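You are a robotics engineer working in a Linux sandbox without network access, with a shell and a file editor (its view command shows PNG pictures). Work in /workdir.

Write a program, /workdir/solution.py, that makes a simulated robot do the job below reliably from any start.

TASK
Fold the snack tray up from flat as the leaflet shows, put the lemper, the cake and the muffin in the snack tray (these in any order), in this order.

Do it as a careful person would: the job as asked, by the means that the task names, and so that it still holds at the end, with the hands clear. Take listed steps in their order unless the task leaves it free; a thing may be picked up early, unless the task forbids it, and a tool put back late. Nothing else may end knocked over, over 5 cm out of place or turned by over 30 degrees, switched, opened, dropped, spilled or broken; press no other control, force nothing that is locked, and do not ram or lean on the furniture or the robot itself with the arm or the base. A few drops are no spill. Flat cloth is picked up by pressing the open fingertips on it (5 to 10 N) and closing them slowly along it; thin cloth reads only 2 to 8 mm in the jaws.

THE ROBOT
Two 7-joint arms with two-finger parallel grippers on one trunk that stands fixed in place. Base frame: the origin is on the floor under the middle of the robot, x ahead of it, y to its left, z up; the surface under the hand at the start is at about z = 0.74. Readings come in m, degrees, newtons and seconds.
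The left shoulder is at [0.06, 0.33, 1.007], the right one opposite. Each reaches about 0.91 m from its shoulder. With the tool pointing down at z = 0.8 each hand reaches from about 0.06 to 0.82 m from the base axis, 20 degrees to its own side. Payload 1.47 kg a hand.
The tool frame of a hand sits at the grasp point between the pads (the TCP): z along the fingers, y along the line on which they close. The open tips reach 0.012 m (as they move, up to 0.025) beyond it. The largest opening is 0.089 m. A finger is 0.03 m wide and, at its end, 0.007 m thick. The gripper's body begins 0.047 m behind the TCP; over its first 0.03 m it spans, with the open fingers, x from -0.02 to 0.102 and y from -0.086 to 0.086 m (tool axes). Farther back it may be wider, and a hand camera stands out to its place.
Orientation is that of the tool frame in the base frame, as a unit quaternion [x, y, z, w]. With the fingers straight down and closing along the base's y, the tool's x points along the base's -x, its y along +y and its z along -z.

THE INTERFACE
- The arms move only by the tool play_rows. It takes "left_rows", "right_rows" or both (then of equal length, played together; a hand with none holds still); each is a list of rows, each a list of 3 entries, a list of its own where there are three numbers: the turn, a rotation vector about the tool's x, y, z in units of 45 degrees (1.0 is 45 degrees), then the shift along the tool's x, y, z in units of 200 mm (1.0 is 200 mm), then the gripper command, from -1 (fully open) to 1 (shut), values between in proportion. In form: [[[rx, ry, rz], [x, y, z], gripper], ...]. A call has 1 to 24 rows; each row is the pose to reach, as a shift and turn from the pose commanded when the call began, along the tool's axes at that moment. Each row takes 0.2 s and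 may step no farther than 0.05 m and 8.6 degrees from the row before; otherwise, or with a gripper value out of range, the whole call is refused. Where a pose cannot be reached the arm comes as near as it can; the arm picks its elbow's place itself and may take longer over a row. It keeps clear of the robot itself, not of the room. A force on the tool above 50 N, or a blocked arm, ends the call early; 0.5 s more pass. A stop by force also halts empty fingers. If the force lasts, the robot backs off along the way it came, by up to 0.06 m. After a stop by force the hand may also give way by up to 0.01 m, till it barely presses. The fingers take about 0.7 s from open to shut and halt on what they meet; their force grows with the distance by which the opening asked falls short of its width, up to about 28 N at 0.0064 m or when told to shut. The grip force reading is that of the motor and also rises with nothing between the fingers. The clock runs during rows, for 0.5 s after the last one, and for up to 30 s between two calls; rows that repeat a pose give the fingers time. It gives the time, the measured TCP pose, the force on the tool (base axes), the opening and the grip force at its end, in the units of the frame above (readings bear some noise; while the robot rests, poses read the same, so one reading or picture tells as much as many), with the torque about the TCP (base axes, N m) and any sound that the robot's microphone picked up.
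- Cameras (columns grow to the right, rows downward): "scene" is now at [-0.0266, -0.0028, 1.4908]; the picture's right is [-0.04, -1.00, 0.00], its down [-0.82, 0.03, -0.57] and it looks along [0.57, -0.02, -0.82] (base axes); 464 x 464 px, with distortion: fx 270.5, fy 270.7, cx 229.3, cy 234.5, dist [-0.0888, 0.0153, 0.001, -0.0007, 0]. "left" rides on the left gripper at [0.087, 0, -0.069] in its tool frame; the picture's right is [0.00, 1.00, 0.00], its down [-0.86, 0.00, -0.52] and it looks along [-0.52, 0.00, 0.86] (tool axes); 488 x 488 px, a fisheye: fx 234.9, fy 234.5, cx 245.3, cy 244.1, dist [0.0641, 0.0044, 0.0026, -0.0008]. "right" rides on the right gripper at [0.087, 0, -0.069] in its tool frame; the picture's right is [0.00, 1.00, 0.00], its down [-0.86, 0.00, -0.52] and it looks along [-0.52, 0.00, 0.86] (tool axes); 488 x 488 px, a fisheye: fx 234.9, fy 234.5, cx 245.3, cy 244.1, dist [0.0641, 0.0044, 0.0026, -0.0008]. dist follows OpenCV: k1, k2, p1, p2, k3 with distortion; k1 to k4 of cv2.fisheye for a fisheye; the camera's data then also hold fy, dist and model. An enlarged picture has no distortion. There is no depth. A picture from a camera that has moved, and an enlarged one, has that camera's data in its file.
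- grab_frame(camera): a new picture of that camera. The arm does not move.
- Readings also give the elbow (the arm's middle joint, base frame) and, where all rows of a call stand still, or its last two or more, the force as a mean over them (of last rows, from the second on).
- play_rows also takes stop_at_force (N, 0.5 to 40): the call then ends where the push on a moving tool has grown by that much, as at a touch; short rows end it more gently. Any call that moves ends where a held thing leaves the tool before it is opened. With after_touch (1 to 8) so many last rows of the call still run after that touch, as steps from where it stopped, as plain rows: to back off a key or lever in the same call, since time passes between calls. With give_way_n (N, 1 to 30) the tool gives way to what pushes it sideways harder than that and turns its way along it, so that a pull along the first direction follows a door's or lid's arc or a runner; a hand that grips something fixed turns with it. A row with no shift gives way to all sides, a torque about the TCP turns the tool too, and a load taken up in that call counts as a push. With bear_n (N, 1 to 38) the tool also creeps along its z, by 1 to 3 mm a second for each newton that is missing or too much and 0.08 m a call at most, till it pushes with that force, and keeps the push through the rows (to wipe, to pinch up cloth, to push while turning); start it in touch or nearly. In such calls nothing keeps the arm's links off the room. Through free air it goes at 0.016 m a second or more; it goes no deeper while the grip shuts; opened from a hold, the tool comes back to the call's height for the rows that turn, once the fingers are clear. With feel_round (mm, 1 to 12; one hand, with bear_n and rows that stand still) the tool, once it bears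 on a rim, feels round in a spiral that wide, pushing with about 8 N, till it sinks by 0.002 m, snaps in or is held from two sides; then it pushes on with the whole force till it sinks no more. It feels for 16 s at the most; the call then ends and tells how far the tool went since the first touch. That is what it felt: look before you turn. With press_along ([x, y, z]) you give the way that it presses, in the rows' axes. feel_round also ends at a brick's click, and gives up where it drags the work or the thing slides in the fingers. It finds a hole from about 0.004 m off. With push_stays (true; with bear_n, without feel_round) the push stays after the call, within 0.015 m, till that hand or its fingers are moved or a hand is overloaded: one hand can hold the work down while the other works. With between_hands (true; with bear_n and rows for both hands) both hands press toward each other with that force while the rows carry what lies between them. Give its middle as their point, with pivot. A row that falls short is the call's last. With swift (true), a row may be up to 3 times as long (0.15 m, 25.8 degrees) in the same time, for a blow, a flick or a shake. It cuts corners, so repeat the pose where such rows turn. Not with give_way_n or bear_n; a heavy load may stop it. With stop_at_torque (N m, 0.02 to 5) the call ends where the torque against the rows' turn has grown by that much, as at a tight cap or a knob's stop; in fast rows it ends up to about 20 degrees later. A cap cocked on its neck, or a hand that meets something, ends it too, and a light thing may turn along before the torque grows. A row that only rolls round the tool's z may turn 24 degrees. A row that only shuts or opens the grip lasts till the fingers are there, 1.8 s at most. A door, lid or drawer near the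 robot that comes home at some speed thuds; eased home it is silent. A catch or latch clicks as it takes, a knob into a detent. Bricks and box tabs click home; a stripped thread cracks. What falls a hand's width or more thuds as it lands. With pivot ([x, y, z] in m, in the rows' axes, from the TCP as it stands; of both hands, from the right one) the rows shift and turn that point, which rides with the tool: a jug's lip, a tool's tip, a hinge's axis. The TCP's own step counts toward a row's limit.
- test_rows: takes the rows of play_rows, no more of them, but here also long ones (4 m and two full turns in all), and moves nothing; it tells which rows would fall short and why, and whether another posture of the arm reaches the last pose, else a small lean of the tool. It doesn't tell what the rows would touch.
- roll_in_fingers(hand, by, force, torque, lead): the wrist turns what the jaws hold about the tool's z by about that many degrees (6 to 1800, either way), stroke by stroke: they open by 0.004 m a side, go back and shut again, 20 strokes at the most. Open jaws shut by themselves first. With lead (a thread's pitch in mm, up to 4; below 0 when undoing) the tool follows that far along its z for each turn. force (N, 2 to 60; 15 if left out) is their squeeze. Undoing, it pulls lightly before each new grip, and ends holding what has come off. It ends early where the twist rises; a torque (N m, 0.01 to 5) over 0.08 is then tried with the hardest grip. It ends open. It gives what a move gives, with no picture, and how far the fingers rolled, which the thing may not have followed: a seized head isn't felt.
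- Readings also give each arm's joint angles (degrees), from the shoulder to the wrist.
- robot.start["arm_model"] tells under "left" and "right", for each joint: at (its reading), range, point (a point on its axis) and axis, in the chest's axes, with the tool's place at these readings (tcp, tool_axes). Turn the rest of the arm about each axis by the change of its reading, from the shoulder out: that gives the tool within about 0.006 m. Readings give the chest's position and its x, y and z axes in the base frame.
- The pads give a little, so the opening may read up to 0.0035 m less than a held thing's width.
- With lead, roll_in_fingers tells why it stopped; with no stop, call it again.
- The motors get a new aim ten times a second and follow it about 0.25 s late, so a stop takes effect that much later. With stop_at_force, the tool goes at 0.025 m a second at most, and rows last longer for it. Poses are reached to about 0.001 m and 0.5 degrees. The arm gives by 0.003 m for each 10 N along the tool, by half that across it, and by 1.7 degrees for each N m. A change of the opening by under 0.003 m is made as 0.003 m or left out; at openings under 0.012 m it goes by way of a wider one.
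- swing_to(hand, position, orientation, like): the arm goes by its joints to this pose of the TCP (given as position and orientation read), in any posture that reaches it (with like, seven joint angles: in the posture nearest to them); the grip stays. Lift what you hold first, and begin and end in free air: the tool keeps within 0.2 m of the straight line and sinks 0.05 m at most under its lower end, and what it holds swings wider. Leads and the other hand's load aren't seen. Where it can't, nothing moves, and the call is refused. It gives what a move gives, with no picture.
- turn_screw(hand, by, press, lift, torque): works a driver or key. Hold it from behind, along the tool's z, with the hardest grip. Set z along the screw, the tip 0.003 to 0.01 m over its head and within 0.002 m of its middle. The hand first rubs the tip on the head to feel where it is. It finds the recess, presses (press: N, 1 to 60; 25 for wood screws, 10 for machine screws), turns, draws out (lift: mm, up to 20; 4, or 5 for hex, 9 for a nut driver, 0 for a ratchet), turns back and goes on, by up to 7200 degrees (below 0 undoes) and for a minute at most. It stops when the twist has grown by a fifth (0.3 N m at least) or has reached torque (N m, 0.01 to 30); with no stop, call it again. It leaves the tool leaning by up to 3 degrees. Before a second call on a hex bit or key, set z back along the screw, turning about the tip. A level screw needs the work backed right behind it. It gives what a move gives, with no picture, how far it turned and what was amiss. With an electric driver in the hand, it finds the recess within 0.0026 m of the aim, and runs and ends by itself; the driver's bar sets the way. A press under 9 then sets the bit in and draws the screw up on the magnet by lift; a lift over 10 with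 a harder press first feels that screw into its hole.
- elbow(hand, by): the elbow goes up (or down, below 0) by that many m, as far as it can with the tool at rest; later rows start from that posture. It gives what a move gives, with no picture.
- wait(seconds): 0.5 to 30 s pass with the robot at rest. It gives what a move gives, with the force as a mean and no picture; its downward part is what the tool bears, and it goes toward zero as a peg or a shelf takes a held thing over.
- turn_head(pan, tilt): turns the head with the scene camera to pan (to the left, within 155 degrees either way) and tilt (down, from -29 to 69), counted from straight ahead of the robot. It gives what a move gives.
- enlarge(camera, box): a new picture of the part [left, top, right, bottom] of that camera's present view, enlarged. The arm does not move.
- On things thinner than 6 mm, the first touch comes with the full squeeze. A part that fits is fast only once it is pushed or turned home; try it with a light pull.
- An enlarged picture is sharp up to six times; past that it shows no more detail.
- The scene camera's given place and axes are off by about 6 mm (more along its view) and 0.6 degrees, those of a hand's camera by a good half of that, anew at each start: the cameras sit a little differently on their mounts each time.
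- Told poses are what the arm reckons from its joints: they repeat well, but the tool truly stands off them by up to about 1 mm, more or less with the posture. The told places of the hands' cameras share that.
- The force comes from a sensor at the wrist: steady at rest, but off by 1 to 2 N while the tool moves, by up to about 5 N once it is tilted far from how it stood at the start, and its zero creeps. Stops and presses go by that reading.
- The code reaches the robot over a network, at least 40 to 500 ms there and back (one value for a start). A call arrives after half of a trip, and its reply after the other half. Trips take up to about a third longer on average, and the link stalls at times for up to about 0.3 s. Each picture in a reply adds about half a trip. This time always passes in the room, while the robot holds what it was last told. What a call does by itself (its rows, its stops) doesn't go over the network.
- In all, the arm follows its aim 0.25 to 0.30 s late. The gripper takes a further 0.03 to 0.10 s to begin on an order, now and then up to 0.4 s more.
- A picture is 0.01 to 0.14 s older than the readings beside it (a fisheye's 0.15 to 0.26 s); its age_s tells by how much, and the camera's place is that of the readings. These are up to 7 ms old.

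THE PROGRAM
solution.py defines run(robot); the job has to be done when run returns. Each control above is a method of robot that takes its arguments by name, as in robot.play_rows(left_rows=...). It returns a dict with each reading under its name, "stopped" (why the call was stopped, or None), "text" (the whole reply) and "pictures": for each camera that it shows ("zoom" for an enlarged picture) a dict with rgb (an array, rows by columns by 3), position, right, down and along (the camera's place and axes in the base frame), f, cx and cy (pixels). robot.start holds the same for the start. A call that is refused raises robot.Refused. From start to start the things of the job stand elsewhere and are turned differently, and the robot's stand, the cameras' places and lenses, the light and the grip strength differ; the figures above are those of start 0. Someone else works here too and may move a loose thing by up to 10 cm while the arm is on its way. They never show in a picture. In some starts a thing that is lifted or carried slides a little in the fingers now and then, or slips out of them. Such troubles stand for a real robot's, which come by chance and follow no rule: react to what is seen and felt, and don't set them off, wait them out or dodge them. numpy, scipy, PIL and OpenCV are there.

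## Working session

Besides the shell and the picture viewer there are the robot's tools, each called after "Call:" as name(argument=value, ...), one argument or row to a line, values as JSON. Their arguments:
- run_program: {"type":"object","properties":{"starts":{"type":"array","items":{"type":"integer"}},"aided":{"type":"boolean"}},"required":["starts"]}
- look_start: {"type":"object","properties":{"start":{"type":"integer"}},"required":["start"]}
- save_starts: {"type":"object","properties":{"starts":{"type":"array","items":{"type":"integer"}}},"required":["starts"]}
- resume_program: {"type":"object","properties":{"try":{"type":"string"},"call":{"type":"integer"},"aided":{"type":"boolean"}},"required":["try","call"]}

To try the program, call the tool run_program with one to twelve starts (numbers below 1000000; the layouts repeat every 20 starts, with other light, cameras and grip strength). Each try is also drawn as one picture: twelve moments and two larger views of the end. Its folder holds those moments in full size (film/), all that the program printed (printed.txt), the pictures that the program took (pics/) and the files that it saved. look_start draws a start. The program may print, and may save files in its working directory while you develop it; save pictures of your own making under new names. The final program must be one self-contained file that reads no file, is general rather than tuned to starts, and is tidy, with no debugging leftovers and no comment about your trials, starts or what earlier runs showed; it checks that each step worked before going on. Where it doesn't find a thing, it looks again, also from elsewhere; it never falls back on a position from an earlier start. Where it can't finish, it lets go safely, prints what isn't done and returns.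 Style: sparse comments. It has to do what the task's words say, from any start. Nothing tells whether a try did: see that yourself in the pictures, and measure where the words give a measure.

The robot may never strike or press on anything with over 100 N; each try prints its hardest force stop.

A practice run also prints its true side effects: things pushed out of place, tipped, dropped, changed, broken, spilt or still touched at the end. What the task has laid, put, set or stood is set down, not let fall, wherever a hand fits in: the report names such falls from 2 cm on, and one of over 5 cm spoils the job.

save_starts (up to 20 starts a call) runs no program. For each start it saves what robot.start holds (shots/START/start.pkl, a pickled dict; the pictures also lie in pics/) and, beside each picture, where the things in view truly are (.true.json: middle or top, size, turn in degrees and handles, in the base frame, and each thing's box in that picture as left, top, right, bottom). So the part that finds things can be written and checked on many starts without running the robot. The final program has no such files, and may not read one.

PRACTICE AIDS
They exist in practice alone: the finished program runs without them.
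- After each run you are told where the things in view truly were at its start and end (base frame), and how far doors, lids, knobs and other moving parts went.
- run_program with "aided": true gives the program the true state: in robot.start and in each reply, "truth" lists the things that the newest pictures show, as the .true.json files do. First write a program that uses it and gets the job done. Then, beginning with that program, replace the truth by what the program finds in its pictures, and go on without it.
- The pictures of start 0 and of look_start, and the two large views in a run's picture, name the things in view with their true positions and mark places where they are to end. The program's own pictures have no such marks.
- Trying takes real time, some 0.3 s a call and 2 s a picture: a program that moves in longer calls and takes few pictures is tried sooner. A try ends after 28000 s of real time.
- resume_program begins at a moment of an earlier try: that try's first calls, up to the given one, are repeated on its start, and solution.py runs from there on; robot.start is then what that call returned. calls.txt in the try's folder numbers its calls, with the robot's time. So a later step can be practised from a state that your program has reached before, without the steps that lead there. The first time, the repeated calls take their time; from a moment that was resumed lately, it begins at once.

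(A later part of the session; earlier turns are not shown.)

```bash
cd /workdir && cat src/g_snack.py src/h_fill.py src/i_run.py src/z_dev.py; cat e.py; cat build.sh
```

```text
# ---------------------------------------------------------------- finding the snacks

def ring(a, b, corner, z):
    """A level outline with half sizes a and b and round corners."""
    ways = np.array([polar(1, deg) for deg in np.arange(7.5, 360, 15)])
    return np.c_[np.sign(ways) * (a - corner, b - corner) + ways * corner, np.full(len(ways), z)]


def is_pink(blue, green, light):
    return (green < -0.16) & (blue < -0.3) & (light > -1.6)


def is_yellow(blue, green, light):
    return (blue < -0.68) & (green > 0.03) & (light > -1.3)


def is_leaf_or_band(blue, green, light):
    return (green > 0.04) & (light < -0.7) & (blue > -0.68) & (blue < 0.1) | (blue > 0.25)


# Millimetres. `shape` outlines the part that has the colours, which show gaps of up to twice `seam`.
Snack = namedtuple('Snack', 'length width squeeze colours seam shape')
SNACKS = {
    'cake': Snack(60, 30, 2.5, is_pink, 0, ring(30, 15, 1, 32)),
    'lemper': Snack(60, 38, 2.5, is_leaf_or_band, 4,
                    np.vstack([ring(26, 12, 4, 34), ring(30, 19, 6, 24), ring(30, 19, 6, 10), ring(26, 12, 4, 0)])),
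    'muffin': Snack(44, 44, 4.0, is_yellow, 1,
                    np.vstack([ring(8, 8, 8, 36), ring(17, 17, 17, 32), ring(22, 22, 22, 24), ring(20, 20, 20, 20)])),
}
BOARD, TALLEST, RIM = 9, 36, 51
INSIDE = np.array([90.5, 55.0])
WAYS = np.array([polar(1, deg) for deg in range(0, 360, 15)]).T
Sighting = namedtuple('Sighting', 'place floor match')


def patches(view, snack, grid, level):
    """The outlines of the patches that have a snack's colours and about its size, and lie wholly in view."""
    colour = view.sample(grid.xy, level)
    mask = snack.colours(*colour).astype(np.uint8)
    border = cv2.dilate((colour[2] < -4).astype(np.uint8), disc(4))
    for change, radius in ((cv2.MORPH_OPEN, 1), (cv2.MORPH_CLOSE, snack.seam), (cv2.MORPH_OPEN, 3)):
        mask = cv2.morphologyEx(mask, change, disc(radius))
    contours = cv2.findContours(mask, cv2.RETR_EXTERNAL, cv2.CHAIN_APPROX_NONE)[0]
    cells = [(c[:, 0, 1], c[:, 0, 0]) for c in contours if 400 < cv2.contourArea(c) < 7000]
    return [grid.xy[c] for c in cells if not border[c].any()]


def fit_snack(view, snack, patch, level, floor):
    """Where a snack that stands `floor` mm above the table would cover a patch, and how well."""
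    middle = patch.mean(0)

    def place(x):
        return Place(*middle + x[:2] * MM, x[2])

    def outline(x):
        return view.cast(place(x).points(snack.shape + UP * floor), level)

    def misfit(x):
        return robust(((outline(x) @ WAYS).max(0) - (patch @ WAYS).max(0)) / MM - 0.5)

    shift = (middle - outline(np.zeros(3)).mean(0)) / MM
    x = min((np.r_[shift, yaw] for yaw in range(0, 180, 15)), key=lambda x: (misfit(x)**2).sum())
    x = least_squares(misfit, x, max_nfev=20).x
    grid = Grid(middle, 0.08, MM)
    model, seen = grid.paint([outline(x)]), grid.paint([patch])
    return Sighting(place(x), floor, (model & seen).sum() / (model | seen).sum())


def cover(view, name, place, floor):
    """The share of a snack's expected outline that shows its colours."""
    snack, level, grid = SNACKS[name], TABLE + (floor + 24) * MM, Grid(place.centre, 0.08, MM)
    inside = grid.paint([view.cast(place.points(snack.shape + UP * floor), level)]) > 0
    return snack.colours(*view.sample(grid.xy, level))[inside].mean()


def in_tray(tray, place):
    return (np.abs(tray.place.local(place.centre)[:2]) < INSIDE).all()


def sight(tray, view, name, floor=None):
    """The best sighting of a snack in a view, or None. If not given, its floor is the board, the table or the tray."""
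    snack, level = SNACKS[name], TABLE + ((floor or BOARD) + 24) * MM
    found = [(fit_snack(view, snack, patch, level, floor or BOARD), patch)
             for patch in patches(view, snack, Grid(view.position, 0.33, MM), level)]
    best, patch = max(found, key=lambda pair: pair[0].match, default=(None, None))
    if best is None or best.match < 0.55:
        return None
    if floor is None:
        around = best.place.points(ring(snack.length / 2 + 5, snack.width / 2 + 5, 15, 0))
        if in_tray(tray, best.place):
            return fit_snack(view, snack, patch, level, CARD)
        if is_table(*view.sample(around[None, :, :2])).mean() > 0.45:
            return fit_snack(view, snack, patch, level, 0)
    return best
# ---------------------------------------------------------------- filling

LOOKOUTS = [(0.5, -0.15), (0.38, -0.28), (0.6, -0.28), (0.5, 0.05), (0.33, -0.05), (0.48, -0.45)]
GRASP_HEIGHT = 5
Grasp = namedtuple('Grasp', 'cost place span slack')


def footprint(name):
    snack = SNACKS[name]
    if snack.length == snack.width:
        return ring(*[snack.width / 2] * 3, 0)
    return rim_of(snack.length / 2, snack.width / 2)


def rim_of(a, b):
    corners = np.array([(a, b, 0), (-a, b, 0), (-a, -b, 0), (a, -b, 0), (a, b, 0)])
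    return np.vstack([np.linspace(p, q, int(np.linalg.norm(q - p) / 5), endpoint=False) for p, q in zip(corners, corners[1:])])


def clearance(places, half, points):
    """For each row of x, y, yaw: millimetres between a box with these half sizes and the points."""
    dx, dy = np.moveaxis(points[None, :, :2] - places[:, None, :2], -1, 0) / MM
    cos, sin = np.cos(np.radians(places[:, 2:])), np.sin(np.radians(places[:, 2:]))
    return np.maximum(np.abs(dx * cos + dy * sin) - half[0], np.abs(dy * cos - dx * sin) - half[1]).min(1, initial=50)


class Filler:
    """The right hand at work on the snacks. A grasp's heading is that of the hand camera."""

    def __init__(self, tray):
        self.tray, self.arms, self.seen, self.tried = tray, tray.arms, {}, {name: [] for name in SNACKS}

    def look(self):
        """Note the snacks in the hand's view. Returns the view and the fresh sightings."""
        view = self.tray.view('right')
        fresh = {name: sight(self.tray, view, name) for name in SNACKS}
        for name, new in fresh.items():
            old = self.seen.get(name)
            if new and (old is None or new.match > min(old.match, 0.85) - 0.05
                        or 0.015 < np.linalg.norm(new.place.centre - old.place.centre) < 0.13):
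                self.seen[name] = new
        return view, fresh

    def look_in_tray(self):
        tray = self.tray
        camera = min((tray.place.u, tray.place.v, -tray.place.u, -tray.place.v),
                     key=lambda way: self.turning(np.array([[*tray.place.centre[:2], bearing(way)]]))[0])
        self.arms.travel('right', shifted(tray.hover('right', 0, 0, camera, 140, 0.06), -camera * 0.04))
        self.seen = {name: seen for name, seen in self.seen.items() if not in_tray(tray, seen.place)}
        tray.measure(self.look()[0])

    def search(self):
        """Look from one place after another till all snacks have been seen."""
        for x, y in LOOKOUTS:
            if len(self.seen) < len(SNACKS):
                self.arms.travel('right', twisted('right', np.array([x, y, TABLE + 0.2]), 0, 0.06))
                self.look()

    def waiting(self):
        return [name for name in SNACKS if name not in self.seen or not in_tray(self.tray, self.seen[name].place)]

    def others(self, name):
        return np.vstack([np.zeros((0, 3))] + [seen.place.points(footprint(other))
                                               for other, seen in self.seen.items() if other != name])

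    def walls(self):
        return self.tray.place.points(np.vstack([rim_of(*INSIDE), rim_of(END_CREASE + 2, WALL_CREASE + 2)]))

    def finger_room(self, name, places, span):
        return np.minimum(clearance(places, (15, span / 2 + 12), self.others(name)),
                          clearance(places, (15, span / 2 + 18), self.walls()))

    def turning(self, places):
        """A cost for turning the wrist far, or near to its limit."""
        away = places[:, :2] - SHOULDER['right'][:2]
        twists = wrapped(places[:, 2] - bearing(away.T))
        return (twists / 125) ** 6 + np.abs(twists - twist('right', self.arms.aim['right'])) / 300

    def best_grasp(self, name):
        snack, place, grasps = SNACKS[name], self.seen[name].place, []
        if snack.length == snack.width:
            ways = [(yaw, 0, snack.width, 0) for yaw in range(0, 360, 15)]
        else:
            ways = [(place.yaw + turn, along, snack.width, abs(along) / 20) for turn in (0, 180) for along in (0, -10, 10)]
            ways += [(place.yaw + turn, 0, snack.length, 2) for turn in (90, 270)]
        for yaw, along, span, cost in ways:
            xyw = np.array([[*place(along, 0)[:2], yaw]])
            room = self.finger_room(name, xyw, span)[0]
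            cost += 4 * lack(room - 2, 10) + self.turning(xyw)[0]
            cost += sum(abs(wrapped(2 * (yaw - tried))) < 50 for tried in self.tried[name])
            grasps.append(Grasp(cost, Place(*xyw[0]), span, np.clip(room / 2 + 1, 3.5, 7)))
        return min(grasps, key=lambda grasp: grasp.cost)

    def pose(self, place, height, width, lean):
        """The hand with its fingertips `height` mm above the table; `lean` is a turn in the place's axes."""
        return at_tip(place(0, 0, height), upright(place.u) @ lean, width * MM)

    def pick(self, name):
        """Close the fingers lightly on a snack. Returns the grasp, the hand's lean and the snack's middle in the grasp."""
        arms, snack = self.arms, SNACKS[name]
        for count in range(5):
            aimed, grasp = self.seen[name], self.best_grasp(name)
            R = upright(grasp.place.u)
            lean = R.T @ within_reach('right', grasp.place.centre, R)
            wide = grasp.span + 2 * grasp.slack
            over = RIM + 8 if clearance(grasp.place.xyw[None], (40, 60), self.walls())[0] < 0 else BOARD + TALLEST + 10
            arms.travel('right', self.pose(grasp.place, over, wide, lean), CLEAR - 0.02)
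            if self.look()[1][name] is None:
                del self.seen[name]
                raise Trouble(f'the {name} is not where it was')
            again = self.best_grasp(name)
            if again.span == grasp.span and again.place.gap(grasp.place) < 0.03 and np.linalg.norm(
                    again.place.centre - grasp.place.centre) < 0.006:
                break
        grasp, seen = again, self.seen[name]
        self.tried[name].append(grasp.place.yaw)
        wide, height = grasp.span + 2 * grasp.slack, seen.floor + GRASP_HEIGHT
        arms.move('right', *[self.pose(grasp.place, over, wide, lean)] * 2)
        way = steps(arms.aim['right'], [self.pose(grasp.place, seen.floor + TALLEST + 3, wide, lean)], 0.003)
        way += steps(way[-1], [self.pose(grasp.place, seen.floor + TALLEST - 12, wide, lean)], 0.0012)
        way += steps(way[-1], [self.pose(grasp.place, height, wide, lean)], 0.0025)
        if arms.play({'right': way}, stop_at_force=2):
            raise Trouble(f'a finger met something beside the {name}')
        between, middle = sight(self.tray, self.tray.view('right'), name, seen.floor), grasp.place.local(seen.place.centre)
        if between is None or (np.abs(grasp.place.local(between.place.centre) - middle) > (22, 9, 1)).any():
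            raise Trouble(f'the {name} is not between the fingers')
        arms.move('right', *[self.pose(grasp.place, height, width, lean)
                             for width in [grasp.span + 3] * 2 + [grasp.span - snack.squeeze] * 4])
        return grasp, lean, middle[0]

    def hand_place(self):
        return Place(*self.arms.tip('right')[:2], bearing(self.arms.aim['right'].R[:, 0]))

    def holding(self, name, grasp, offset):
        """The hand's view if the snack is still between the fingers, else None."""
        view, hand = self.tray.view('right'), self.hand_place()
        place = Place(*hand(offset, 0)[:2], hand.yaw + 90 * (grasp.span != SNACKS[name].width))
        floor = (self.arms.tip('right')[2] - TABLE) / MM - GRASP_HEIGHT
        return view if cover(view, name, place, floor) > 0.35 else None

    def best_spot(self, name, grasp, offset):
        """The hand's place for setting a snack down clear of the walls and of the other snacks."""
        snack, place = SNACKS[name], self.tray.place
        first = not any(other != 'muffin' and other not in self.waiting() for other in SNACKS)
        wish, crosswise = (-53, False) if name == 'muffin' else (-9, True) if first else (44, False)
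        u, v, turn = np.stack(np.meshgrid(np.arange(-67, 68, 2), np.arange(-30, 31, 5), (0, 90, 180, 270))).reshape(3, -1)
        spots = np.c_[place.points(np.c_[u, v])[:, :2], place.yaw + turn]
        hands = np.c_[spread_out(spots, (-offset, 0))[:, 0], spots[:, 2]]
        half = (snack.length + snack.width - grasp.span) / 2, grasp.span / 2
        room = np.minimum(clearance(spots, half, np.vstack([self.others(name), self.walls()])),
                          self.finger_room(name, hands, grasp.span) - 2)
        cost = 8 * lack(room, 6) + np.hypot(u - wish, v) / 25 + self.turning(hands)
        cost += 1.5 * (((turn % 180 == 90) == (grasp.span == snack.width)) != crosswise)
        return Place(*hands[cost.argmin()])

    def set_down(self, place, floor, grasp, lean):
        """Lower the held snack till it stands, and let go. False if it met something higher up."""
        arms, width = self.arms, self.arms.aim['right'].width / MM
        way = steps(arms.aim['right'], [self.pose(place, floor + GRASP_HEIGHT + 12, width, lean)], 0.002)
        way += steps(way[-1], [self.pose(place, floor + GRASP_HEIGHT - 2, width, lean)], 0.001)
        arms.play({'right': way}, stop_at_force=2)
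        height = (arms.tip('right')[2] - TABLE) / MM
        if height > floor + GRASP_HEIGHT + 22:
            return False
        arms.move('right', *[self.pose(place, height, grasp.span + 7, lean)] * 4)
        arms.move('right', self.pose(place, RIM + 10, grasp.span + 7, lean), step=0.008)
        return True

    def transfer(self, name):
        arms, tray = self.arms, self.tray
        grasp, lean, offset = self.pick(name)
        floor, width = self.seen.pop(name).floor, arms.aim['right'].width / MM

        def carry(place):
            arms.move('right', self.pose(place, RIM + GRASP_HEIGHT + 16, width, lean), step=0.012)

        try:
            arms.move('right', self.pose(grasp.place, floor + GRASP_HEIGHT + 10, width, lean), step=0.003)
            carry(grasp.place)
            for _ in range(3):
                if self.holding(name, grasp, offset) is None:
                    raise Trouble(f'the {name} slipped out of the fingers')
                carry(self.best_spot(name, grasp, offset))
                view = self.holding(name, grasp, offset)
                if view:
                    tray.measure(view)
                    spot = self.best_spot(name, grasp, offset)
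                    carry(spot)
                    if self.set_down(spot, CARD, grasp, lean):
                        self.tried[name].clear()
                        return
                    carry(spot)
            raise Trouble(f'the {name} found no room in the tray')
        except Trouble:
            if self.holding(name, grasp, offset):
                carry(self.hand_place())
                carry(grasp.place)
                self.set_down(grasp.place, floor, grasp, lean)
            raise

    def fill(self):
        """Bring the snacks over one by one, the one that is easiest to grasp first."""
        self.arms.aside('left')
        self.look_in_tray()
        for _ in range(10):
            self.search()
            found = [name for name in self.waiting() if name in self.seen]
            if not found:
                break
            try:
                self.transfer(min(found, key=lambda name: self.best_grasp(name).cost + 0.7 * found.index(name)))
            except Trouble as trouble:
                print(f'Trying again: {trouble}.')
                self.arms.back_off()
                self.seen.clear()
            self.look_in_tray()
        if self.waiting():
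            raise Trouble('not in the tray: ' + ', '.join(self.waiting()))
# ---------------------------------------------------------------- the job

def prepare(tray):
    """Find the tray; while it is flat, bring it where there is room and learn the cameras' mounts on it."""
    tray.survey()
    if not tray.angles:
        shift_blank(tray)
        if not tray.mounts:
            tray.calibrate()


def last_end(tray):
    if ('outer', 1) not in tray.angles:
        slide_tray(tray, LAST_END)
    fold_end(tray, 'left')


def fill(tray):
    slide_tray(tray, FILLING)
    Filler(tray).fill()


JOB = [
    ('the near wall', lambda tray: fold_wall(tray, NEAR)),
    ('the far wall', lambda tray: fold_wall(tray, FAR)),
    ('the left ears', lambda tray: fold_ears(tray, 'left')),
    ('the right ears', lambda tray: fold_ears(tray, 'right')),
    ('the right end', lambda tray: fold_end(tray, 'right')),
    ('the left end', last_end),
    ('the snacks', fill),
]


def work(tray, job, located=False):
    """Do the steps in order, each with a few tries. Returns the names of those that are not done."""
    for number, (name, step) in enumerate(job):
        for _ in range(4):
            try:
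                if not located:
                    tray.arms.back_off()
                    prepare(tray)
                    located = True
                step(tray)
                break
            except Trouble as trouble:
                print(f'Trouble with {name}: {trouble}.')
                located = False
        else:
            return [name for name, _ in job[number:]]
    return []


def run(robot):
    arms = Arms(robot)
    undone = work(Tray(arms), JOB)
    try:
        arms.back_off()
        for hand in HANDS:
            arms.aside(hand)
    except Trouble as trouble:
        print(f'The hands could not withdraw: {trouble}.')
    print('Not done: ' + ', '.join(undone) + '.' if undone else 'The tray is folded and the snacks are in it.')


# ---- development hooks (not part of the program)
import time as _time
from PIL import Image as _Image
np.set_printoptions(suppress=True, precision=4, linewidth=200)
_log = open('trace.txt', 'w')
_T = {}
_n = [0]
def _note(reply):
    tr = reply.get('truth')
    if tr:
        for t in (tr['things'] if isinstance(tr, dict) else tr): _T[t['name']] = t
def _true_place():
    T = _T['snack tray']; yaw = T['yaw']
    if np.sin(np.radians(yaw)) < 0: yaw += 180
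    return Place(*T['centre'][:2], yaw % 360)
def _true_angles():
    if 'snack tray' not in _T: return {}
    flip = np.sin(np.radians(_T['snack tray']['yaw'])) < 0
    s = -1 if flip else 1; out = {}
    g = lambda n: _T.get('snack tray ' + n, {}).get('now', 0)
    for side, n in ((s, 'back'), (-s, 'front')):
        out['wall', side] = g(n + ' wall')
        for end, e in ((s, 'right'), (-s, 'left')): out['ear', end, side] = g(f'{e} {n} ear')
    for end, e in ((s, 'right'), (-s, 'left')):
        out['outer', end], out['top', end], out['inner', end] = g(e + ' outer wall'), g(e + ' wall top'), g(e + ' inner wall')
    return out
def _fmt(a):
    f = lambda *ks: '/'.join(f'{a.get(k, 0):.0f}' for k in ks)
    return (f"W {f(('wall', 1), ('wall', -1))} L {f(('ear', 1, 1), ('ear', 1, -1))} {f(('outer', 1), ('top', 1), ('inner', 1))}"
            f" R {f(('ear', -1, 1), ('ear', -1, -1))} {f(('outer', -1), ('top', -1), ('inner', -1))}")
def _state():
    if 'snack tray' not in _T: return ''
    return f"{_true_place().xyw} tilt {_T['snack tray']['tilt']} {_fmt(_true_angles())}"
def log(*a):
    print(*a, file=_log, flush=True)
_call = Arms.call
def _traced(self, name, **kw):
    import sys
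    f = sys._getframe(1); chain = []
    while f and f.f_code.co_name != 'run' and len(chain) < 12:
        if f.f_code.co_name not in ('play', 'move', 'attempt', 'picture', '_measure', '<listcomp>', '<lambda>'): chain.append(f.f_code.co_name)
        f = f.f_back
    if not _T: _note(self.robot.start)
    try: r = _call(self, name, **kw)
    except Trouble as e:
        log('REFUSED', name, chain, e); raise
    _note(r); _n[0] += 1
    if name in ('wait', 'grab_frame'): return r
    hands = [h for h in HANDS if h + '_rows' in kw or kw.get('hand') == h]
    R = self.reading; s = f"#{_n[0]} {R['time_s']} {'.'.join(chain[::-1])}"
    for h in hands:
        tip = self.tip(h); loc = _true_place().local(tip) if 'snack tray' in _T else (tip - (0, 0, TABLE)) * 1000
        s += f" {h[0].upper()} {np.round(loc, 1)} w{R[h + '_gripper_width'] * 1000:.1f} g{R[h + '_grip_force']} F{R[h + '_force']} q{np.round(R[h + '_joint angles']).astype(int).tolist()}"
    s += ' | ' + _state()
    for h in HANDS:
        if h not in hands and np.linalg.norm(R[h + '_force']) > 6:
            s += f" OTHER {np.round(self.tip(h) * 1000, 1)} F{R[h + '_force']} q{np.round(R[h + '_joint angles']).astype(int).tolist()}"
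    if r.get('heard'): s += ' HEARD ' + str(r['heard'])
    if r['stopped']: s += ' STOP ' + r['stopped'][11:75]
    s += ''.join(' SHORT ' + l[50:170] for l in r['text'].split('\n') if 'out of reach' in l)
    log(s); return r
Arms.call = _traced
def _draw(view, place, angles):
    im = view.pic['rgb'].copy()
    for c in panels(angles):
        n = len(c) // 2; P = place.points((c[:n] + c[n:]) / 2)
        P = np.vstack([np.linspace(P[i], P[(i + 1) % n], 8) for i in range(n)])
        q = view.pixels(P); q = q[q[:, 0] > -90]
        if len(q): cv2.polylines(im, [np.round(q * 16).astype(np.int32)], False, (255, 0, 0), 1, cv2.LINE_AA, 4)
    return im
def _err(place):
    if 'snack tray' not in _T: return str(place.xyw)
    t = _true_place(); return f"err {np.round(t.local(place.centre)[:2], 1)} {place.yaw - t.yaw:.1f}"
_fit = fit_tray
def fit_tray(views, place, angles, slack):
    out = _fit(views, place, angles, slack)
    log(f"  FIT @{_n[0]} {_err(out[0])} agree {out[2]:.2f} moved {out[0].gap(place) * 1000:.1f} seen {_fmt(out[1])} | {_state()}")
    _Image.fromarray(np.hstack([_draw(v, out[0], out[1]) for v in views])).save(f'fit_{_n[0]:03d}.jpg')
    return out
_fitm = fit_mounts
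def fit_mounts(pictures, place):
    out = _fitm(pictures, place); log(f"  MOUNTS {_err(out[0])} {out[0].xyw} agree {out[2]:.2f}", {k: v.round(2).tolist() for k, v in out[1].items()}); return out
def resumed(robot, mounts={}):
    _note(robot.start); arms = Arms(robot); tray = Tray(arms); tray.settle(_true_place())
    for h in HANDS:
        if arms.aim[h].width < 0.003: arms.aim[h] = arms.aim[h]._replace(width=0.0)
    tray.angles = {k: v for k, v in _true_angles().items() if abs(v) > 5}
    tray.mounts.update({k: np.array(v) for k, v in mounts.items()})
    return arms, tray
def _food():
    return ' '.join(f"{n[:3]}{np.round(np.array(_T[n]['centre']) * 1000 - (0, 0, 740)).astype(int).tolist()}y{_T[n]['yaw']:.0f}t{_T[n]['tilt']}" for n in SNACKS if n in _T)
_state0 = _state
_filling = [False]
def _state():
    return _food() if _filling[0] else _state0()
_fill0 = Filler.fill
def _fill(self):
    _filling[0] = True; return _fill0(self)
Filler.fill = _fill
_sight = sight
_drawn = {}
def sight(tray, view, name, floor=None):
    out = _sight(tray, view, name, floor)
    if out is None:
        if floor is not None: log(f'  SIGHT @{_n[0]} {name} none')
        return out
    s = f'  SIGHT @{_n[0]} {name[:3]} f{out.floor:.0f} m{out.match:.2f}'
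    if name in _T:
        t = _T[name]; e = (out.place.centre - t['centre'])[:2] * 1000
        s += f" err {np.round(e, 1)} {0 if name == 'muffin' else (out.place.yaw - t['yaw'] - (90 if name == 'lemper' else 0) + 90) % 180 - 90:.0f}"
    else: s += f' {out.place.xyw}'
    if floor is not None:
        R = tray.arms.pose('right').R; s += f" inhand {np.round(((out.place.centre - tray.arms.tip('right')) * (1, 1, 0)) @ R[:, :2] * 1000, 1)}"
    log(s)
    if _drawn.get('n') != _n[0]: _drawn.update(n=_n[0], im=view.pic['rgb'].copy())
    q = view.pixels(out.place.points(SNACKS[name].shape + UP * out.floor)); q = q[q[:, 0] > -90]
    if len(q): cv2.polylines(_drawn['im'], [cv2.convexHull(np.round(q * 16).astype(np.int32))], True, (255, 0, 0), 1, cv2.LINE_AA, 4)
    _Image.fromarray(_drawn['im']).save(f'see_{_n[0]:03d}.jpg')
    return out
_cover = cover
def cover(view, name, place, floor):
    out = _cover(view, name, place, floor); log(f'  COVER @{_n[0]} {name} {out:.2f}')
    _Image.fromarray(view.pic['rgb']).save(f'hold_{_n[0]:03d}.jpg'); return out
_shape = best_shape
def best_shape(view, place, shapes):
    grid = Grid(place.centre, 0.27, 1.5 * MM); seen = card_map(view, grid)
    sc = np.array([(seen * grid.paint(outlines(view, place, shape))).sum() for shape in shapes])
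    log(f'  SHAPE @{_n[0]} {(sc - sc.max()).astype(int).tolist()}'); return _shape(view, place, shapes)
import builtins as _b; _print = _b.print
def print(*a, **k):
    _print(*a, **k)
    if not k: log('  PRINT', *a)
def run(robot):
    arms,tray=resumed(robot,{'left': [-4.11,-0.98,0.84,0.09,0.03,-0.5],'right': [1.12,-0.75,0.38,-0.02,0.09,0.19]})
    def el(): log('   elbows',arms.reading['left_elbow'],arms.reading['right_elbow'],arms.reading['left_joint angles'])
    el(); arms.call('elbow',hand='left',by=-0.05); el()
    try: fold_wall(tray,NEAR)
    except Trouble as e: print(e)
    el()
#!/bin/bash
# usage: build.sh [dev [extra.py]]
cd /workdir
python3 - "$@" <<'P'
import sys,glob
parts=[open(f).read().strip('\n') for f in sorted(glob.glob('src/[a-y]_*.py'))]
s='\n\n\n'.join(parts)+'\n'
if len(sys.argv)>1: s+=open('src/z_dev.py').read()
for f in sys.argv[2:]: s+='\n'+open(f).read()
open('solution.py','w').write(s); compile(s,'solution.py','exec')
P
```

```bash
cd /workdir && cat src/b_vision.py; cat tr.sh trs.sh; ls runs | tail -30
```

```text
# ---------------------------------------------------------------- pictures

class View:
    """A picture with its colours taken relative to the blue of the table. Without a known mount it is trusted less."""

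    def __init__(self, pic, mount=None):
        self.pic, self.doubt = pic, 2 * MM * (mount is None)
        self.given = np.array([pic['right'], pic['down'], pic['along']], float).T
        self.position, self.axes = self.mounted(np.zeros(6) if mount is None else mount)
        rgb = cv2.GaussianBlur(pic['rgb'].astype(np.float32), (0, 0), 0.7)
        log = np.log(rgb + 8)
        colour = np.dstack([log[..., 2] - log[..., 0], log[..., 1] - (log[..., 0] + log[..., 2]) / 2, log.mean(2)])
        lit = colour[colour[..., 2] > np.log(50)]
        bluest = np.percentile(lit[:, 0], 90)
        self.colour = colour - np.median(lit[np.abs(lit[:, 0] - bluest) < 0.1], 0)

    def mounted(self, mount):
        """The camera's place and axes, corrected by a shift (mm) and turn (degrees) in its own axes."""
        turn = Rot.from_rotvec(mount[3:], degrees=True).as_matrix()
        return np.asarray(self.pic['position']) + self.given @ mount[:3] * MM, self.given @ turn

    def pixels(self, points):
        pic = self.pic
        x, y, z = np.moveaxis((points - self.position) @ self.axes, -1, 0)
        r = np.hypot(x, y) + 1e-12
        t = np.arctan2(r, z)
        if pic.get('model') == 'fisheye':
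            k = pic['dist']
            scale = t * (1 + k[0] * t**2 + k[1] * t**4 + k[2] * t**6 + k[3] * t**8) / r
            a, b = x * scale, y * scale
        else:
            k1, k2, p1, p2, k3 = pic.get('dist', np.zeros(5))
            a, b = x / z, y / z
            q = a * a + b * b
            scale = 1 + k1 * q + k2 * q**2 + k3 * q**3
            a, b = (a * scale + 2 * p1 * a * b + p2 * (q + 2 * a * a),
                    b * scale + p1 * (q + 2 * b * b) + 2 * p2 * a * b)
        out = np.stack([pic['cx'] + pic['f'] * a, pic['cy'] + pic.get('fy', pic['f']) * b], -1)
        return np.where((t < 1.05)[..., None], out, -99).astype(np.float32)

    def sample(self, xy, z=TABLE):
        """Blueness, greenness and brightness at an array of points of a level plane; dark if unseen."""
        q = self.pixels(np.dstack([xy, np.full(xy.shape[:2], z)]))
        return np.moveaxis(cv2.remap(self.colour, q[..., 0], q[..., 1], cv2.INTER_LINEAR,
                                     borderValue=(-0.25, 0, -9)), -1, 0)

    def cast(self, points, z=TABLE):
        """Where the camera sees these points against a level plane."""
        return hit(self.position, points - self.position, z)


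def hit(origin, rays, z=TABLE):
    return origin[:2] + rays[..., :2] * (z - origin[2]) / np.minimum(rays[..., 2:], -1e-3)


def is_table(blue, green, light):
    return (blue > -0.17) & (blue < 0.2) & (np.abs(green) < 0.07) & (light > -1.0)


def is_card(blue, green, light):
    return (blue < -0.27) & (blue > -0.65) & (np.abs(green) < 0.09) & (light > -1.2)


class Grid:
    """Square cells on the table round a point; rows run along x, columns along y."""

    def __init__(self, centre, half, cell):
        self.cell, self.origin = cell, np.asarray(centre)[:2] - half
        steps = [np.arange(int(2 * h / cell) + 1) * cell for h in np.broadcast_to(half, 2)]
        self.xy = self.origin + np.dstack(np.meshgrid(*steps, indexing='ij'))

    def paint(self, outlines):
        mask = np.zeros(self.xy.shape[:2], np.uint8)
        for outline in outlines:
            corners = np.round((outline - self.origin) / self.cell * 16).astype(np.int32)[:, ::-1]
            cv2.fillConvexPoly(mask, cv2.convexHull(np.ascontiguousarray(corners)), 1, shift=4)
        return mask

    def read(self, image, xy):
        index = np.round((xy[..., :2] - self.origin) / self.cell).astype(int)
        index = np.clip(index, 0, np.array(image.shape) - 1)
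        return image[index[..., 0], index[..., 1]]


def disc(radius):
    return cv2.getStructuringElement(cv2.MORPH_ELLIPSE, (2 * radius + 1,) * 2)


# ---------------------------------------------------------------- the tray's shape

# Millimetres. Creases are named ('wall', side), ('ear', end, side) and ('outer' | 'top' | 'inner', end).
CARD = 3.0
WALL_CREASE, WALL_HEIGHT, EAR_CREASE, END_CREASE = 56.5, 47.5, 94.5, 98.5
EAR_OUTLINE = [(0, 3.2), (49, 3.2), (52.5, 6.5), (52.5, 30), (28, 44.5), (0, 45.5)]
END_PANELS = [('outer', 48.0, 57.5, 57.5), ('top', 6.5, 54.0, 53.5), ('inner', 45.3, 53.5, 50.8)]
FLAT = {}


def panels(angles):
    """Corners of the card's panels in the tray's axes, for crease angles in degrees (0 if not given)."""
    def slab(origin, a, b, outline):
        mid = origin + np.array(outline) @ np.array([a, b])
        half = np.cross(a, b) * CARD / 2
        return np.vstack([mid + half, mid - half])

    def turned(a, b, crease):
        cos, sin = polar(1, angles.get(crease, 0))
        return a * cos + b * sin, b * cos - a * sin

    def oblong(a, b0, b1):
        return [(-a, b0), (a, b0), (a, b1), (-a, b1)]

    U, V, Z = np.eye(3)
    middle = Z * CARD / 2
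    out = [slab(middle, U, V, oblong(END_CREASE, -WALL_CREASE, WALL_CREASE))]
    for side in (NEAR, FAR):
        origin = middle + V * side * WALL_CREASE
        rise, inward = turned(V * side, Z, ('wall', side))
        out.append(slab(origin, U, rise, oblong(EAR_CREASE, 0, WALL_HEIGHT)))
        for end in (1, -1):
            along = turned(U * end, inward, ('ear', end, side))[0]
            out.append(slab(origin + U * end * EAR_CREASE, along, rise, EAR_OUTLINE))
    for end in (1, -1):
        origin, along, inward = middle + U * end * END_CREASE, U * end, Z
        for name, length, root, tip in END_PANELS:
            along, inward = turned(along, inward, (name, end))
            out.append(slab(origin, along, V, [(0, -root), (0, root), (length, tip), (length, -tip)]))
            origin = origin + along * length
    return out


def outlines(view, place, angles):
    return [view.cast(place.points(corners)) for corners in panels(angles)]


def card_map(view, grid):
    colour = view.sample(grid.xy)
    return is_card(*colour).astype(np.float32) - is_table(*colour)


def search_tray(view, guess, angles, reach, turns):
    """The best match of the tray's outline within `reach` of the guess, and its score (2 at best)."""
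    cell, half = 3 * MM, 0.27
    grid, patch = Grid(guess.centre, np.add(reach, half), cell), Grid(guess.centre, half, cell)
    seen = card_map(view, grid)
    best = (-9, guess)
    for turn in turns:
        inside = patch.paint(outlines(view, Place(*guess.xyw + (0, 0, turn)), angles))
        around = cv2.dilate(inside, disc(5)) - inside
        within = inside - cv2.erode(inside, disc(10))
        template = within / within.sum() - around / around.sum()
        scores = cv2.matchTemplate(seen, template.astype(np.float32), cv2.TM_CCORR)
        i, j = np.unravel_index(scores.argmax(), scores.shape)
        if scores[i, j] > best[0]:
            xy = guess.centre[:2] + grid.xy[i, j] - patch.origin
            best = (scores[i, j], Place(*xy, guess.yaw + turn))
    return best[1], best[0]


def best_shape(view, place, shapes):
    """Of several sets of crease angles, the first that explains the picture about as well as any."""
    grid = Grid(place.centre, 0.27, 1.5 * MM)
    seen = card_map(view, grid)
    scores = np.array([(seen * grid.paint(outlines(view, place, shape))).sum() for shape in shapes])
    return shapes[np.argmax(scores > scores.max() - 150)]


class Edges:
    """Points on the expected outline of the tray, matched to card-to-table edges in one view."""

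    def __init__(self, view, place, angles, reach):
        self.view, reach = view, reach + 2 * view.doubt
        shapes = outlines(view, place, angles)
        first = np.cumsum([0] + [len(shape) for shape in shapes])
        corners = np.vstack(shapes)
        samples = []
        for shape, offset in zip(shapes, first):
            hull = cv2.convexHull((shape / MM).astype(np.float32), returnPoints=False).ravel() + offset
            for i, j in zip(hull, np.roll(hull, -1)):
                n = int(np.linalg.norm(corners[j] - corners[i]) / 0.004)
                samples += [(i, j, (k + 0.5) / n) for k in range(n)]
        i, j, t = np.array(samples).T
        i, j, t = i.astype(int), j.astype(int), t[:, None]
        along = corners[j] - corners[i]
        points = corners[i] + along * t
        normal = along[:, ::-1] * (1, -1) / np.linalg.norm(along, axis=1, keepdims=True)

        grid = Grid(place.centre, 0.3, MM)
        covered = grid.paint(shapes)
        exposed = sum(grid.read(covered, points + normal * d) for d in (0.002, 0.005)) == 0

        # Steps along each normal are about half a pixel long.
        pixel = [view.pixels(np.c_[points + normal * d, np.full(len(points), TABLE)]) for d in (0, MM)]
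        step = np.clip(0.5 * MM / (np.linalg.norm(pixel[1] - pixel[0], axis=1) + 1e-6), 0.2 * MM, 2 * MM)
        span = 5
        offsets = np.arange(-45, 46) * step[:, None]
        colour = view.sample(points[:, None] + normal[:, None] * offsets[..., None])
        table, card = is_table(*colour), is_card(*colour)
        rise = np.clip(colour[0], -0.5, 0.05)
        rise = np.roll(rise, -2, 1) + np.roll(rise, -1, 1) - np.roll(rise, 1, 1) - np.roll(rise, 2, 1)
        likely = np.roll(table, -span, 1) & np.roll(card, span, 1) & (np.abs(offsets) < reach + step[:, None])
        likely[:, :span] = likely[:, -span:] = False
        k = np.where(likely, rise * (1 - 0.3 * np.abs(offsets) / reach), -9).argmax(1).clip(1, 89)
        rows = np.arange(len(k))
        a, b, c = (rise[rows, k + d] for d in (-1, 0, 1))
        offset = offsets[rows, k] + step * np.clip((a - c) / 2 / np.minimum(a - 2 * b + c, -1e-3), -1, 1)
        found = exposed & likely[rows, k] & (b > 0.2)
        visible = (table | card)[:, 45 - span] & (table | card)[:, 45 + span]
        self.expected = (exposed & (visible | found)).sum()

        self.i, self.j, self.t, self.normal = i[found], j[found], t[found], normal[found]
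        self.sigma = 0.3 * MM + step[found] + view.doubt
        seen = np.c_[points + normal * offset[:, None], np.full(len(points), TABLE)][found]
        self.rays = (seen - view.position) @ view.axes

    def misfit(self, corners, position, axes):
        points = corners[self.i] * (1 - self.t) + corners[self.j] * self.t
        off = hit(position, points - position) - hit(position, self.rays @ axes.T)
        return (off * self.normal).sum(1) / self.sigma


def robust(misfit):
    return misfit / (1 + misfit**2) ** 0.3


def agreement(edges, misfit):
    return (np.abs(misfit) < 2).sum() / max(sum(e.expected for e in edges), 60)


def fit_tray(views, place, angles, slack):
    """Refine the tray's place and the creases named in `slack` (how far each may be off, in degrees).

    Returns the place, the angles and the share of the visible outline that agrees with them."""
    names = list(slack)
    start = np.r_[place.xyw, [angles.get(name, 0) for name in names]]
    spread = np.r_[0.02, 0.02, 10, list(slack.values())]

    def unpack(x):
        values = start + x * spread
        return Place(*values[:3]), {**angles, **dict(zip(names, values[3:]))}

    def misfit(x):
        place, angles = unpack(x)
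        corners = place.points(np.vstack(panels(angles)))
        return np.concatenate([e.misfit(corners, e.view.position, e.view.axes) for e in edges])

    x = np.zeros(len(start))
    for reach in (0.012, 0.006, 0.003):
        edges = [Edges(view, *unpack(x), reach) for view in views]
        x = least_squares(lambda x: np.r_[robust(misfit(x) * 0.003 / reach), x * 2], x, max_nfev=12).x
    return *unpack(x), agreement(edges, misfit(x))


def fit_mounts(pictures, place):
    """From several pictures (hand, picture) of the flat blank: its place, both cameras' mount errors, the agreement."""
    corners = np.vstack(panels(FLAT))
    spread = np.r_[0.02, 0.02, 10, ([3.0] * 3 + [0.35] * 3) * 2]
    start = np.r_[place.xyw, np.zeros(12)]
    views = [View(pic, np.zeros(6)) for _, pic in pictures]

    def unpack(x):
        values = start + x * spread
        return Place(*values[:3]), {'left': values[3:9], 'right': values[9:]}

    def misfit(x):
        place, mounts = unpack(x)
        return np.concatenate([e.misfit(place.points(corners), *e.view.mounted(mounts[hand]))
                               for e, (hand, _) in zip(edges, pictures)])

    x = np.zeros(15)
    for reach in (0.016, 0.008, 0.004, 0.003):
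        place, mounts = unpack(x)
        for view, (hand, _) in zip(views, pictures):
            view.position, view.axes = view.mounted(mounts[hand])
        edges = [Edges(view, place, FLAT, reach) for view in views]
        x = least_squares(lambda x: np.r_[robust(misfit(x) * 0.003 / reach), x * 6], x, max_nfev=15).x
    return *unpack(x), agreement(edges, misfit(x))


#!/bin/bash
# tr.sh RUN [from [to]] : compact trace
f=$(ls -d /workdir/runs/$1*/ | head -1)trace.txt
awk -v a=${2:-0} -v b=${3:-99999} '/^#/{n=substr($1,2)+0} n>=a && n<=b' $f | sed -E 's/ tilt 0//; s/ OTHER[^HS]*/ /; s/\[ +/[/g; s/ +\]/]/g; s/  +/ /g; s/STOP row [0-9]+ \([a-z]+ hand\): the force on the tool changed.*/TOUCH/; s/STOP row [0-9]+ \([a-z]+ hand\): the held thing.*/LEFT/; s/-0([\/ ])/0\1/g; s/fold_//; s/, /,/g; s/ g[0-9.]+ F/ F/g'
#!/bin/bash
./tr.sh "$@" | sed -E 's/ q\[[^]]*\]//; s/\| \[[^]]*\]/|/'
045_start13
046_start13
047_start13
048_start13
049_start13
050_start13
051_start18
052_start1
052_start10
052_start5
053_start5
054_start5
055_start1
055_start10
055_start14
055_start19
055_start2
055_start5
056_start14
057_start14
058_start14
059_start0
059_start19
059_start3
059_start4
059_start6
059_start7
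059_start8
059_start9
060_start19
```

```bash
cd /workdir && cat runs/060_start19/trace.txt | cut -c1-420; cat runs/060_start19/printed.txt | head -20
```

```text
   elbows [0.0669, 0.334, 1.3049] [0.1109, -0.2631, 1.2928] [-38.8, -8.7, 1.4, 136.3, 0.3, 52.3, -23.6]
#1 108.4  L [262.4  77.9 145.2] w0.0 g22.5 F[-0.2, 0.0, -0.2] q[42, -34, -73, 134, -37, 63, 6] | [ 0.425  0.303 83.   ] tilt 0 W 0/0 L 0/0 -0/0/0 R 0/0 -0/0/0
   elbows [-0.019, 0.4702, 1.258] [0.1109, -0.2631, 1.2928] [42.4, -34.4, -72.8, 134.2, -37.4, 62.8, 6.1]
#2 111.7 fold_wall.__init__.travel L [  4.8 -15.   17.1] w0.0 g22.6 F[-0.1, -0.3, -0.1] q[92, -44, -106, 141, -28, 40, 1] | [ 0.425  0.303 83.   ] tilt 0 W -0/-0 L 0/0 -0/0/0 R 0/0 -0/0/0
#3 113.8 fold_wall.__init__.land.lower L [  5.6 -13.8   4.8] w0.0 g22.6 F[-0.3, 0.4, 1.1] q[94, -45, -109, 141, -29, 38, 2] | [ 0.426  0.302 83.   ] tilt 0 W 0/0 L 0/0 0/0/0 R 0/0 0/0/0 STOP row 7 (left hand): the force on the tool changed by as much as w
#4 115.7 fold_wall.__init__.bear L [  5.6 -14.1   3.2] w0.0 g22.8 F[-10.1, 2.7, 31.7] q[95, -45, -110, 140, -29, 38, 1] | [ 0.426  0.302 83.   ] tilt 0 W 0/0 L 0/0 0/0/0 R 0/0 0/0/0
#5 117.5 fold_wall.__init__.slide.bear L [  5.6 -14.2   3.4] w0.0 g22.5 F[10.2, -4.0, 30.8] q[93, -45, -109, 142, -30, 37, 0] | [ 0.424  0.303 83.   ] tilt 0 W 0/0 L 0/0 0/0/0 R 0/0 0/0/0
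#6 118.8 fold_wall.__init__.slide.bear L [  5.6 -14.2   3.4] w0.0 g22.8 F[8.1, -0.8, 32.0] q[93, -45, -109, 142, -30, 37, 1] | [ 0.424  0.303 83.   ] tilt 0 W 0/0 L 0/0 0/0/0 R 0/0 0/0/0
#7 121.1 fold_wall.look.travel R [-40.7  79.9 105.7] w34.7 g0.0 F[0.0, 0.0, 0.1] q[67, 45, -4, 68, 2, 67, 161] | [ 0.424  0.303 83.   ] tilt 0 W 0/0 L 0/0 0/0/0 R 0/0 0/0/0 OTHER [438.8 306.9 743.4] F[8.6, -1.3, 31.2] q[93, -45, -109, 142, -29, 37, 1]
  FIT @9 err [1.  0.1] 0.4 agree 0.93 moved 2.1 seen W 0/0 L 0/0 0/0/0 R 0/0 0/0/0 | [ 0.424  0.303 83.   ] tilt 0 W 0/0 L 0/0 0/0/0 R 0/0 0/0/0
#10 124.7 fold_wall.lift_edge.travel R [-14.5  93.8  16.7] w34.7 g0.1 F[0.0, -0.1, 0.0] q[73, 54, -6, 68, -2, 57, 167] | [ 0.424  0.303 83.   ] tilt 0 W 0/0 L 0/0 0/0/0 R 0/0 0/0/0 OTHER [438.7 306.9 743.4] F[8.0, -0.8, 31.8] q[93, -45, -109, 142, -29, 37, 1]
#11 126.8 fold_wall.lift_edge.land.lower R [-15.1  93.4   3.6] w34.7 g0.2 F[0.1, 0.0, 0.3] q[73, 55, -6, 68, -2, 55, 167] | [ 0.424  0.303 83.   ] tilt 0 W 0/0 L 0/0 0/0/0 R 0/0 0/0/0 OTHER [438.7 306.9 743.4] F[7.8, -0.8, 31.9] q[93, -45, -109, 142, -29, 37, 1] STOP row 7 (right hand): the force on the tool changed by as much as 
#12 129.1 fold_wall.lift_edge R [-14.3  86.1   3.8] w36.0 g3.3 F[-6.0, -2.9, 3.2] q[72, 56, -6, 66, -2, 57, 166] | [ 0.424  0.303 83.   ] tilt 0 W 0/0 L 0/0 0/0/0 R 0/0 0/0/0 OTHER [438.6 306.9 743.4] F[7.9, -0.7, 31.6] q[93, -45, -109, 142, -30, 37, 1]
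#13 130.6 fold_wall.lift_edge.bear R [-14.2  85.8   3.5] w36.9 g5.5 F[-10.3, -2.8, 2.6] q[72, 57, -6, 65, -2, 57, 166] | [ 0.424  0.303 83.   ] tilt 0 W 0/0 L 0/0 0/0/0 R 0/0 0/0/0 OTHER [438.6 306.9 743.4] F[8.1, -0.7, 31.6] q[93, -45, -109, 142, -30, 37, 1]
#14 132.3 fold_wall.lift_edge.bear R [-14.3  85.1   3.9] w37.5 g8.0 F[-14.7, 2.8, 1.7] q[72, 56, -6, 67, -2, 56, 166] | [ 0.424  0.303 83.   ] tilt 0 W -0/0 L 0/0 0/0/0 R 0/0 0/0/0 OTHER [438.6 306.9 743.4] F[8.1, -0.6, 31.5] q[93, -45, -109, 142, -30, 37, 1]
#15 134.0 fold_wall.lift_edge.bear R [-14.3  84.8   4.8] w38.1 g8.0 F[-16.0, 1.6, -0.1] q[72, 56, -6, 66, -2, 56, 166] | [ 0.424  0.303 83.   ] tilt 0 W 1/0 L 0/0 0/0/0 R 0/0 0/0/0 OTHER [438.6 306.9 743.4] F[8.1, -0.9, 31.2] q[93, -45, -109, 142, -30, 37, 1]
#16 135.7 fold_wall.lift_edge.bear R [-14.2  84.4   9. ] w38.1 g7.0 F[-15.7, 1.9, -0.7] q[72, 56, -6, 66, -2, 56, 166] | [ 0.424  0.303 83.   ] tilt 0 W 6/0 L 0/0 0/0/0 R 0/0 0/0/0 OTHER [438.6 306.9 743.4] F[8.3, -1.0, 31.3] q[93, -45, -109, 142, -30, 37, 1]
#17 137.4 fold_wall.lift_edge.bear R [-14.3  83.9  12.3] w37.5 g7.9 F[-15.6, 2.1, -0.8] q[72, 55, -6, 66, -2, 57, 166] | [ 0.424  0.303 83.   ] tilt 0 W 10/0 L 0/0 0/0/0 R 0/0 0/0/0 OTHER [438.6 306.9 743.4] F[8.2, -1.0, 31.4] q[93, -45, -109, 142, -30, 37, 1]
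#18 139.6 fold_wall.lift_edge.bear R [-14.3  82.6  16.4] w38.1 g8.7 F[-16.1, 2.2, -1.0] q[72, 55, -6, 65, -2, 58, 165] | [ 0.424  0.303 83.   ] tilt 0 W 15/0 L 0/0 0/0/0 R 0/0 0/0/0 OTHER [438.7 306.9 743.4] F[8.3, -1.0, 31.3] q[93, -45, -109, 142, -30, 37, 1]
#19 141.3 fold_wall.lift_edge.bear R [-14.   80.2  23.8] w38.1 g8.5 F[-17.0, -1.7, 1.1] q[73, 54, -7, 66, -3, 57, 167] | [ 0.424  0.303 83.   ] tilt 0 W 23/0 L 0/0 0/0/0 R 0/0 0/0/0 OTHER [438.7 306.9 743.4] F[8.3, -0.7, 31.4] q[93, -45, -109, 142, -30, 37, 1]
#20 143.0 fold_wall.lift_edge.bear R [-14.2  73.9  35. ] w37.5 g7.3 F[-15.1, 2.1, 5.1] q[74, 53, -9, 68, -4, 56, 168] | [ 0.424  0.303 83.   ] tilt 0 W 38/0 L 0/0 0/0/0 R 0/0 0/0/0 OTHER [438.7 306.9 743.4] F[8.6, -0.9, 31.0] q[93, -45, -109, 142, -30, 37, 1]
#21 144.7 fold_wall.lift_edge.bear R [-14.1  63.6  45.7] w37.2 g6.0 F[-13.2, -0.4, 10.6] q[75, 53, -10, 67, -6, 58, 168] | [ 0.424  0.303 83.   ] tilt 0 W 55/0 L 0/0 0/0/0 R 0/0 0/0/0 OTHER [438.7 306.9 743.4] F[8.2, -0.9, 31.5] q[93, -45, -109, 142, -30, 37, 1]
#22 147.8 fold_wall.lift_edge R [-19.2  87.9  27.2] w35.3 g0.1 F[0.0, 0.3, 0.3] q[78, 52, -11, 71, -7, 55, 172] | [ 0.424  0.303 83.   ] tilt 0 W 24/0 L 0/0 0/0/0 R 0/0 0/0/0 OTHER [438.7 306.9 743.4] F[7.8, -0.8, 31.9] q[93, -45, -109, 142, -29, 37, 1]
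#23 149.0 fold_wall R [-65.2 122.8  39.8] w0.0 g21.7 F[0.0, 0.3, -0.1] q[95, 42, -26, 92, -4, 46, 174] | [ 0.424  0.303 83.   ] tilt 0 W 24/0 L 0/0 0/0/0 R 0/0 0/0/0 OTHER [438.7 306.9 743.4] F[7.8, -0.5, 32.1] q[93, -45, -109, 142, -29, 37, 1]
#24 150.5 fold_wall R [-65.1 118.3   8.5] w0.0 g22.2 F[0.0, -0.2, 0.1] q[99, 48, -32, 92, 4, 43, 170] | [ 0.424  0.303 83.   ] tilt 0 W 24/0 L 0/0 0/0/0 R 0/0 0/0/0 OTHER [438.6 306.9 743.4] F[7.5, -0.8, 32.1] q[93, -45, -109, 142, -29, 37, 1]
#25 155.4 fold_wall R [-62.7  34.   25. ] w0.0 g22.2 F[-9.4, -3.1, 7.1] q[81, 50, -26, 79, 16, 53, 151] | [ 0.424  0.303 83.   ] tilt 0 W 139/0 L -8/0 0/0/0 R -8/0 0/0/0 OTHER [438.6 306.9 743.4] F[8.0, -0.5, 31.8] q[93, -45, -109, 142, -30, 37, 1]
#26 157.2 fold_wall.bear R [-62.5  30.3  20.7] w0.0 g21.9 F[-12.8, -7.1, 13.3] q[81, 51, -26, 78, 16, 53, 150] | [ 0.424  0.303 83.   ] tilt 0 W 148/0 L -30/0 0/0/0 R -30/0 0/0/0 OTHER [438.6 306.9 743.4] F[8.3, -0.5, 31.1] q[93, -45, -109, 142, -30, 37, 1]
#27 158.9 fold_wall.bear R [-61.3  26.2  13.8] w0.0 g21.8 F[-13.7, -8.9, 19.6] q[80, 52, -26, 78, 17, 52, 150] | [ 0.424  0.303 83.   ] tilt 0 W 161/0 L -77/0 0/0/0 R -77/0 0/0/0 OTHER [438.6 306.9 743.4] F[8.3, -0.3, 31.0] q[93, -45, -109, 142, -30, 37, 1]
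#28 160.6 fold_wall.bear R [-60.5  25.7  13.5] w0.0 g21.8 F[-19.5, -12.7, 27.6] q[80, 52, -25, 77, 17, 52, 150] | [ 0.424  0.303 83.   ] tilt 0 W 161/0 L -79/0 0/0/0 R -79/0 0/0/0 OTHER [438.6 307.  743.4] F[8.7, -0.3, 30.5] q[93, -45, -109, 142, -30, 37, 1]
#29 163.7 fold_wall R [-68.1  73.7  62.7] w0.0 g22.2 F[0.2, 0.1, -0.2] q[94, 44, -33, 88, 9, 50, 161] | [ 0.424  0.303 83.   ] tilt 0 W 92/0 L -41/0 0/0/0 R -41/0 0/0/0 OTHER [438.6 306.9 743.4] F[8.0, -0.8, 32.0] q[93, -45, -109, 142, -29, 37, 1]
#30 164.9 fold_wall.look.travel R [-82.8  11.2  89.5] w0.0 g21.9 F[0.4, -0.2, 0.1] q[76, 44, -26, 76, 19, 64, 145] | [ 0.424  0.303 83.   ] tilt 0 W 92/0 L -41/0 0/0/0 R -41/0 0/0/0 OTHER [438.6 306.9 743.4] F[7.2, -0.4, 32.2] q[93, -45, -109, 142, -29, 37, 1]
  FIT @32 err [0.4 0.2] 0.6 agree 0.95 moved 0.8 seen W 93/0 L -42/0 0/0/0 R -40/0 0/0/0 | [ 0.424  0.303 83.   ] tilt 0 W 92/0 L -41/0 0/0/0 R -41/0 0/0/0
  SHAPE @32 [0, -1407, -3054, -4149, -4074, -3455]
  FIT @32 err [0.4 0.2] 0.6 agree 0.95 moved 0.8 seen W 93/0 L -42/0 0/0/0 R -40/0 0/0/0 | [ 0.424  0.303 83.   ] tilt 0 W 92/0 L -41/0 0/0/0 R -41/0 0/0/0
#33 169.1 fold_wall.aside R [-272.1   10.1  145.4] w0.0 g22.6 F[0.2, 0.1, 0.3] q[82, 8, -34, 119, 6, 55, 146] | [ 0.424  0.303 83.   ] tilt 0 W 92/0 L -41/0 0/0/0 R -41/0 0/0/0 OTHER [438.5 306.9 743.4] F[7.5, -1.0, 32.4] q[93, -45, -109, 142, -29, 37, 1]
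#34 171.0 fold_wall.release.slide.bear L [  4.8 -13.5   4.1] w0.3 g1.3 F[-0.6, 0.2, 3.2] q[94, -45, -109, 140, -29, 39, 1] | [ 0.425  0.304 83.   ] tilt 0 W 92/0 L -41/0 0/0/0 R -41/0 0/0/0 STOP row 6 (left hand): the force on the tool passed its limit at 50 
  PRINT stopped in row 6 (left hand): the force on the tool passed its limit at 50 N (the readings are from after the stop); the commanded pose is now the measured one
   elbows [0.1239, 0.546, 1.201] [0.1011, -0.251, 1.2909] [93.9, -45.2, -109.2, 140.5, -28.6, 38.7, 0.8]
stopped in row 6 (left hand): the force on the tool passed its limit at 50 N (the readings are from after the stop); the commanded pose is now the measured one
```

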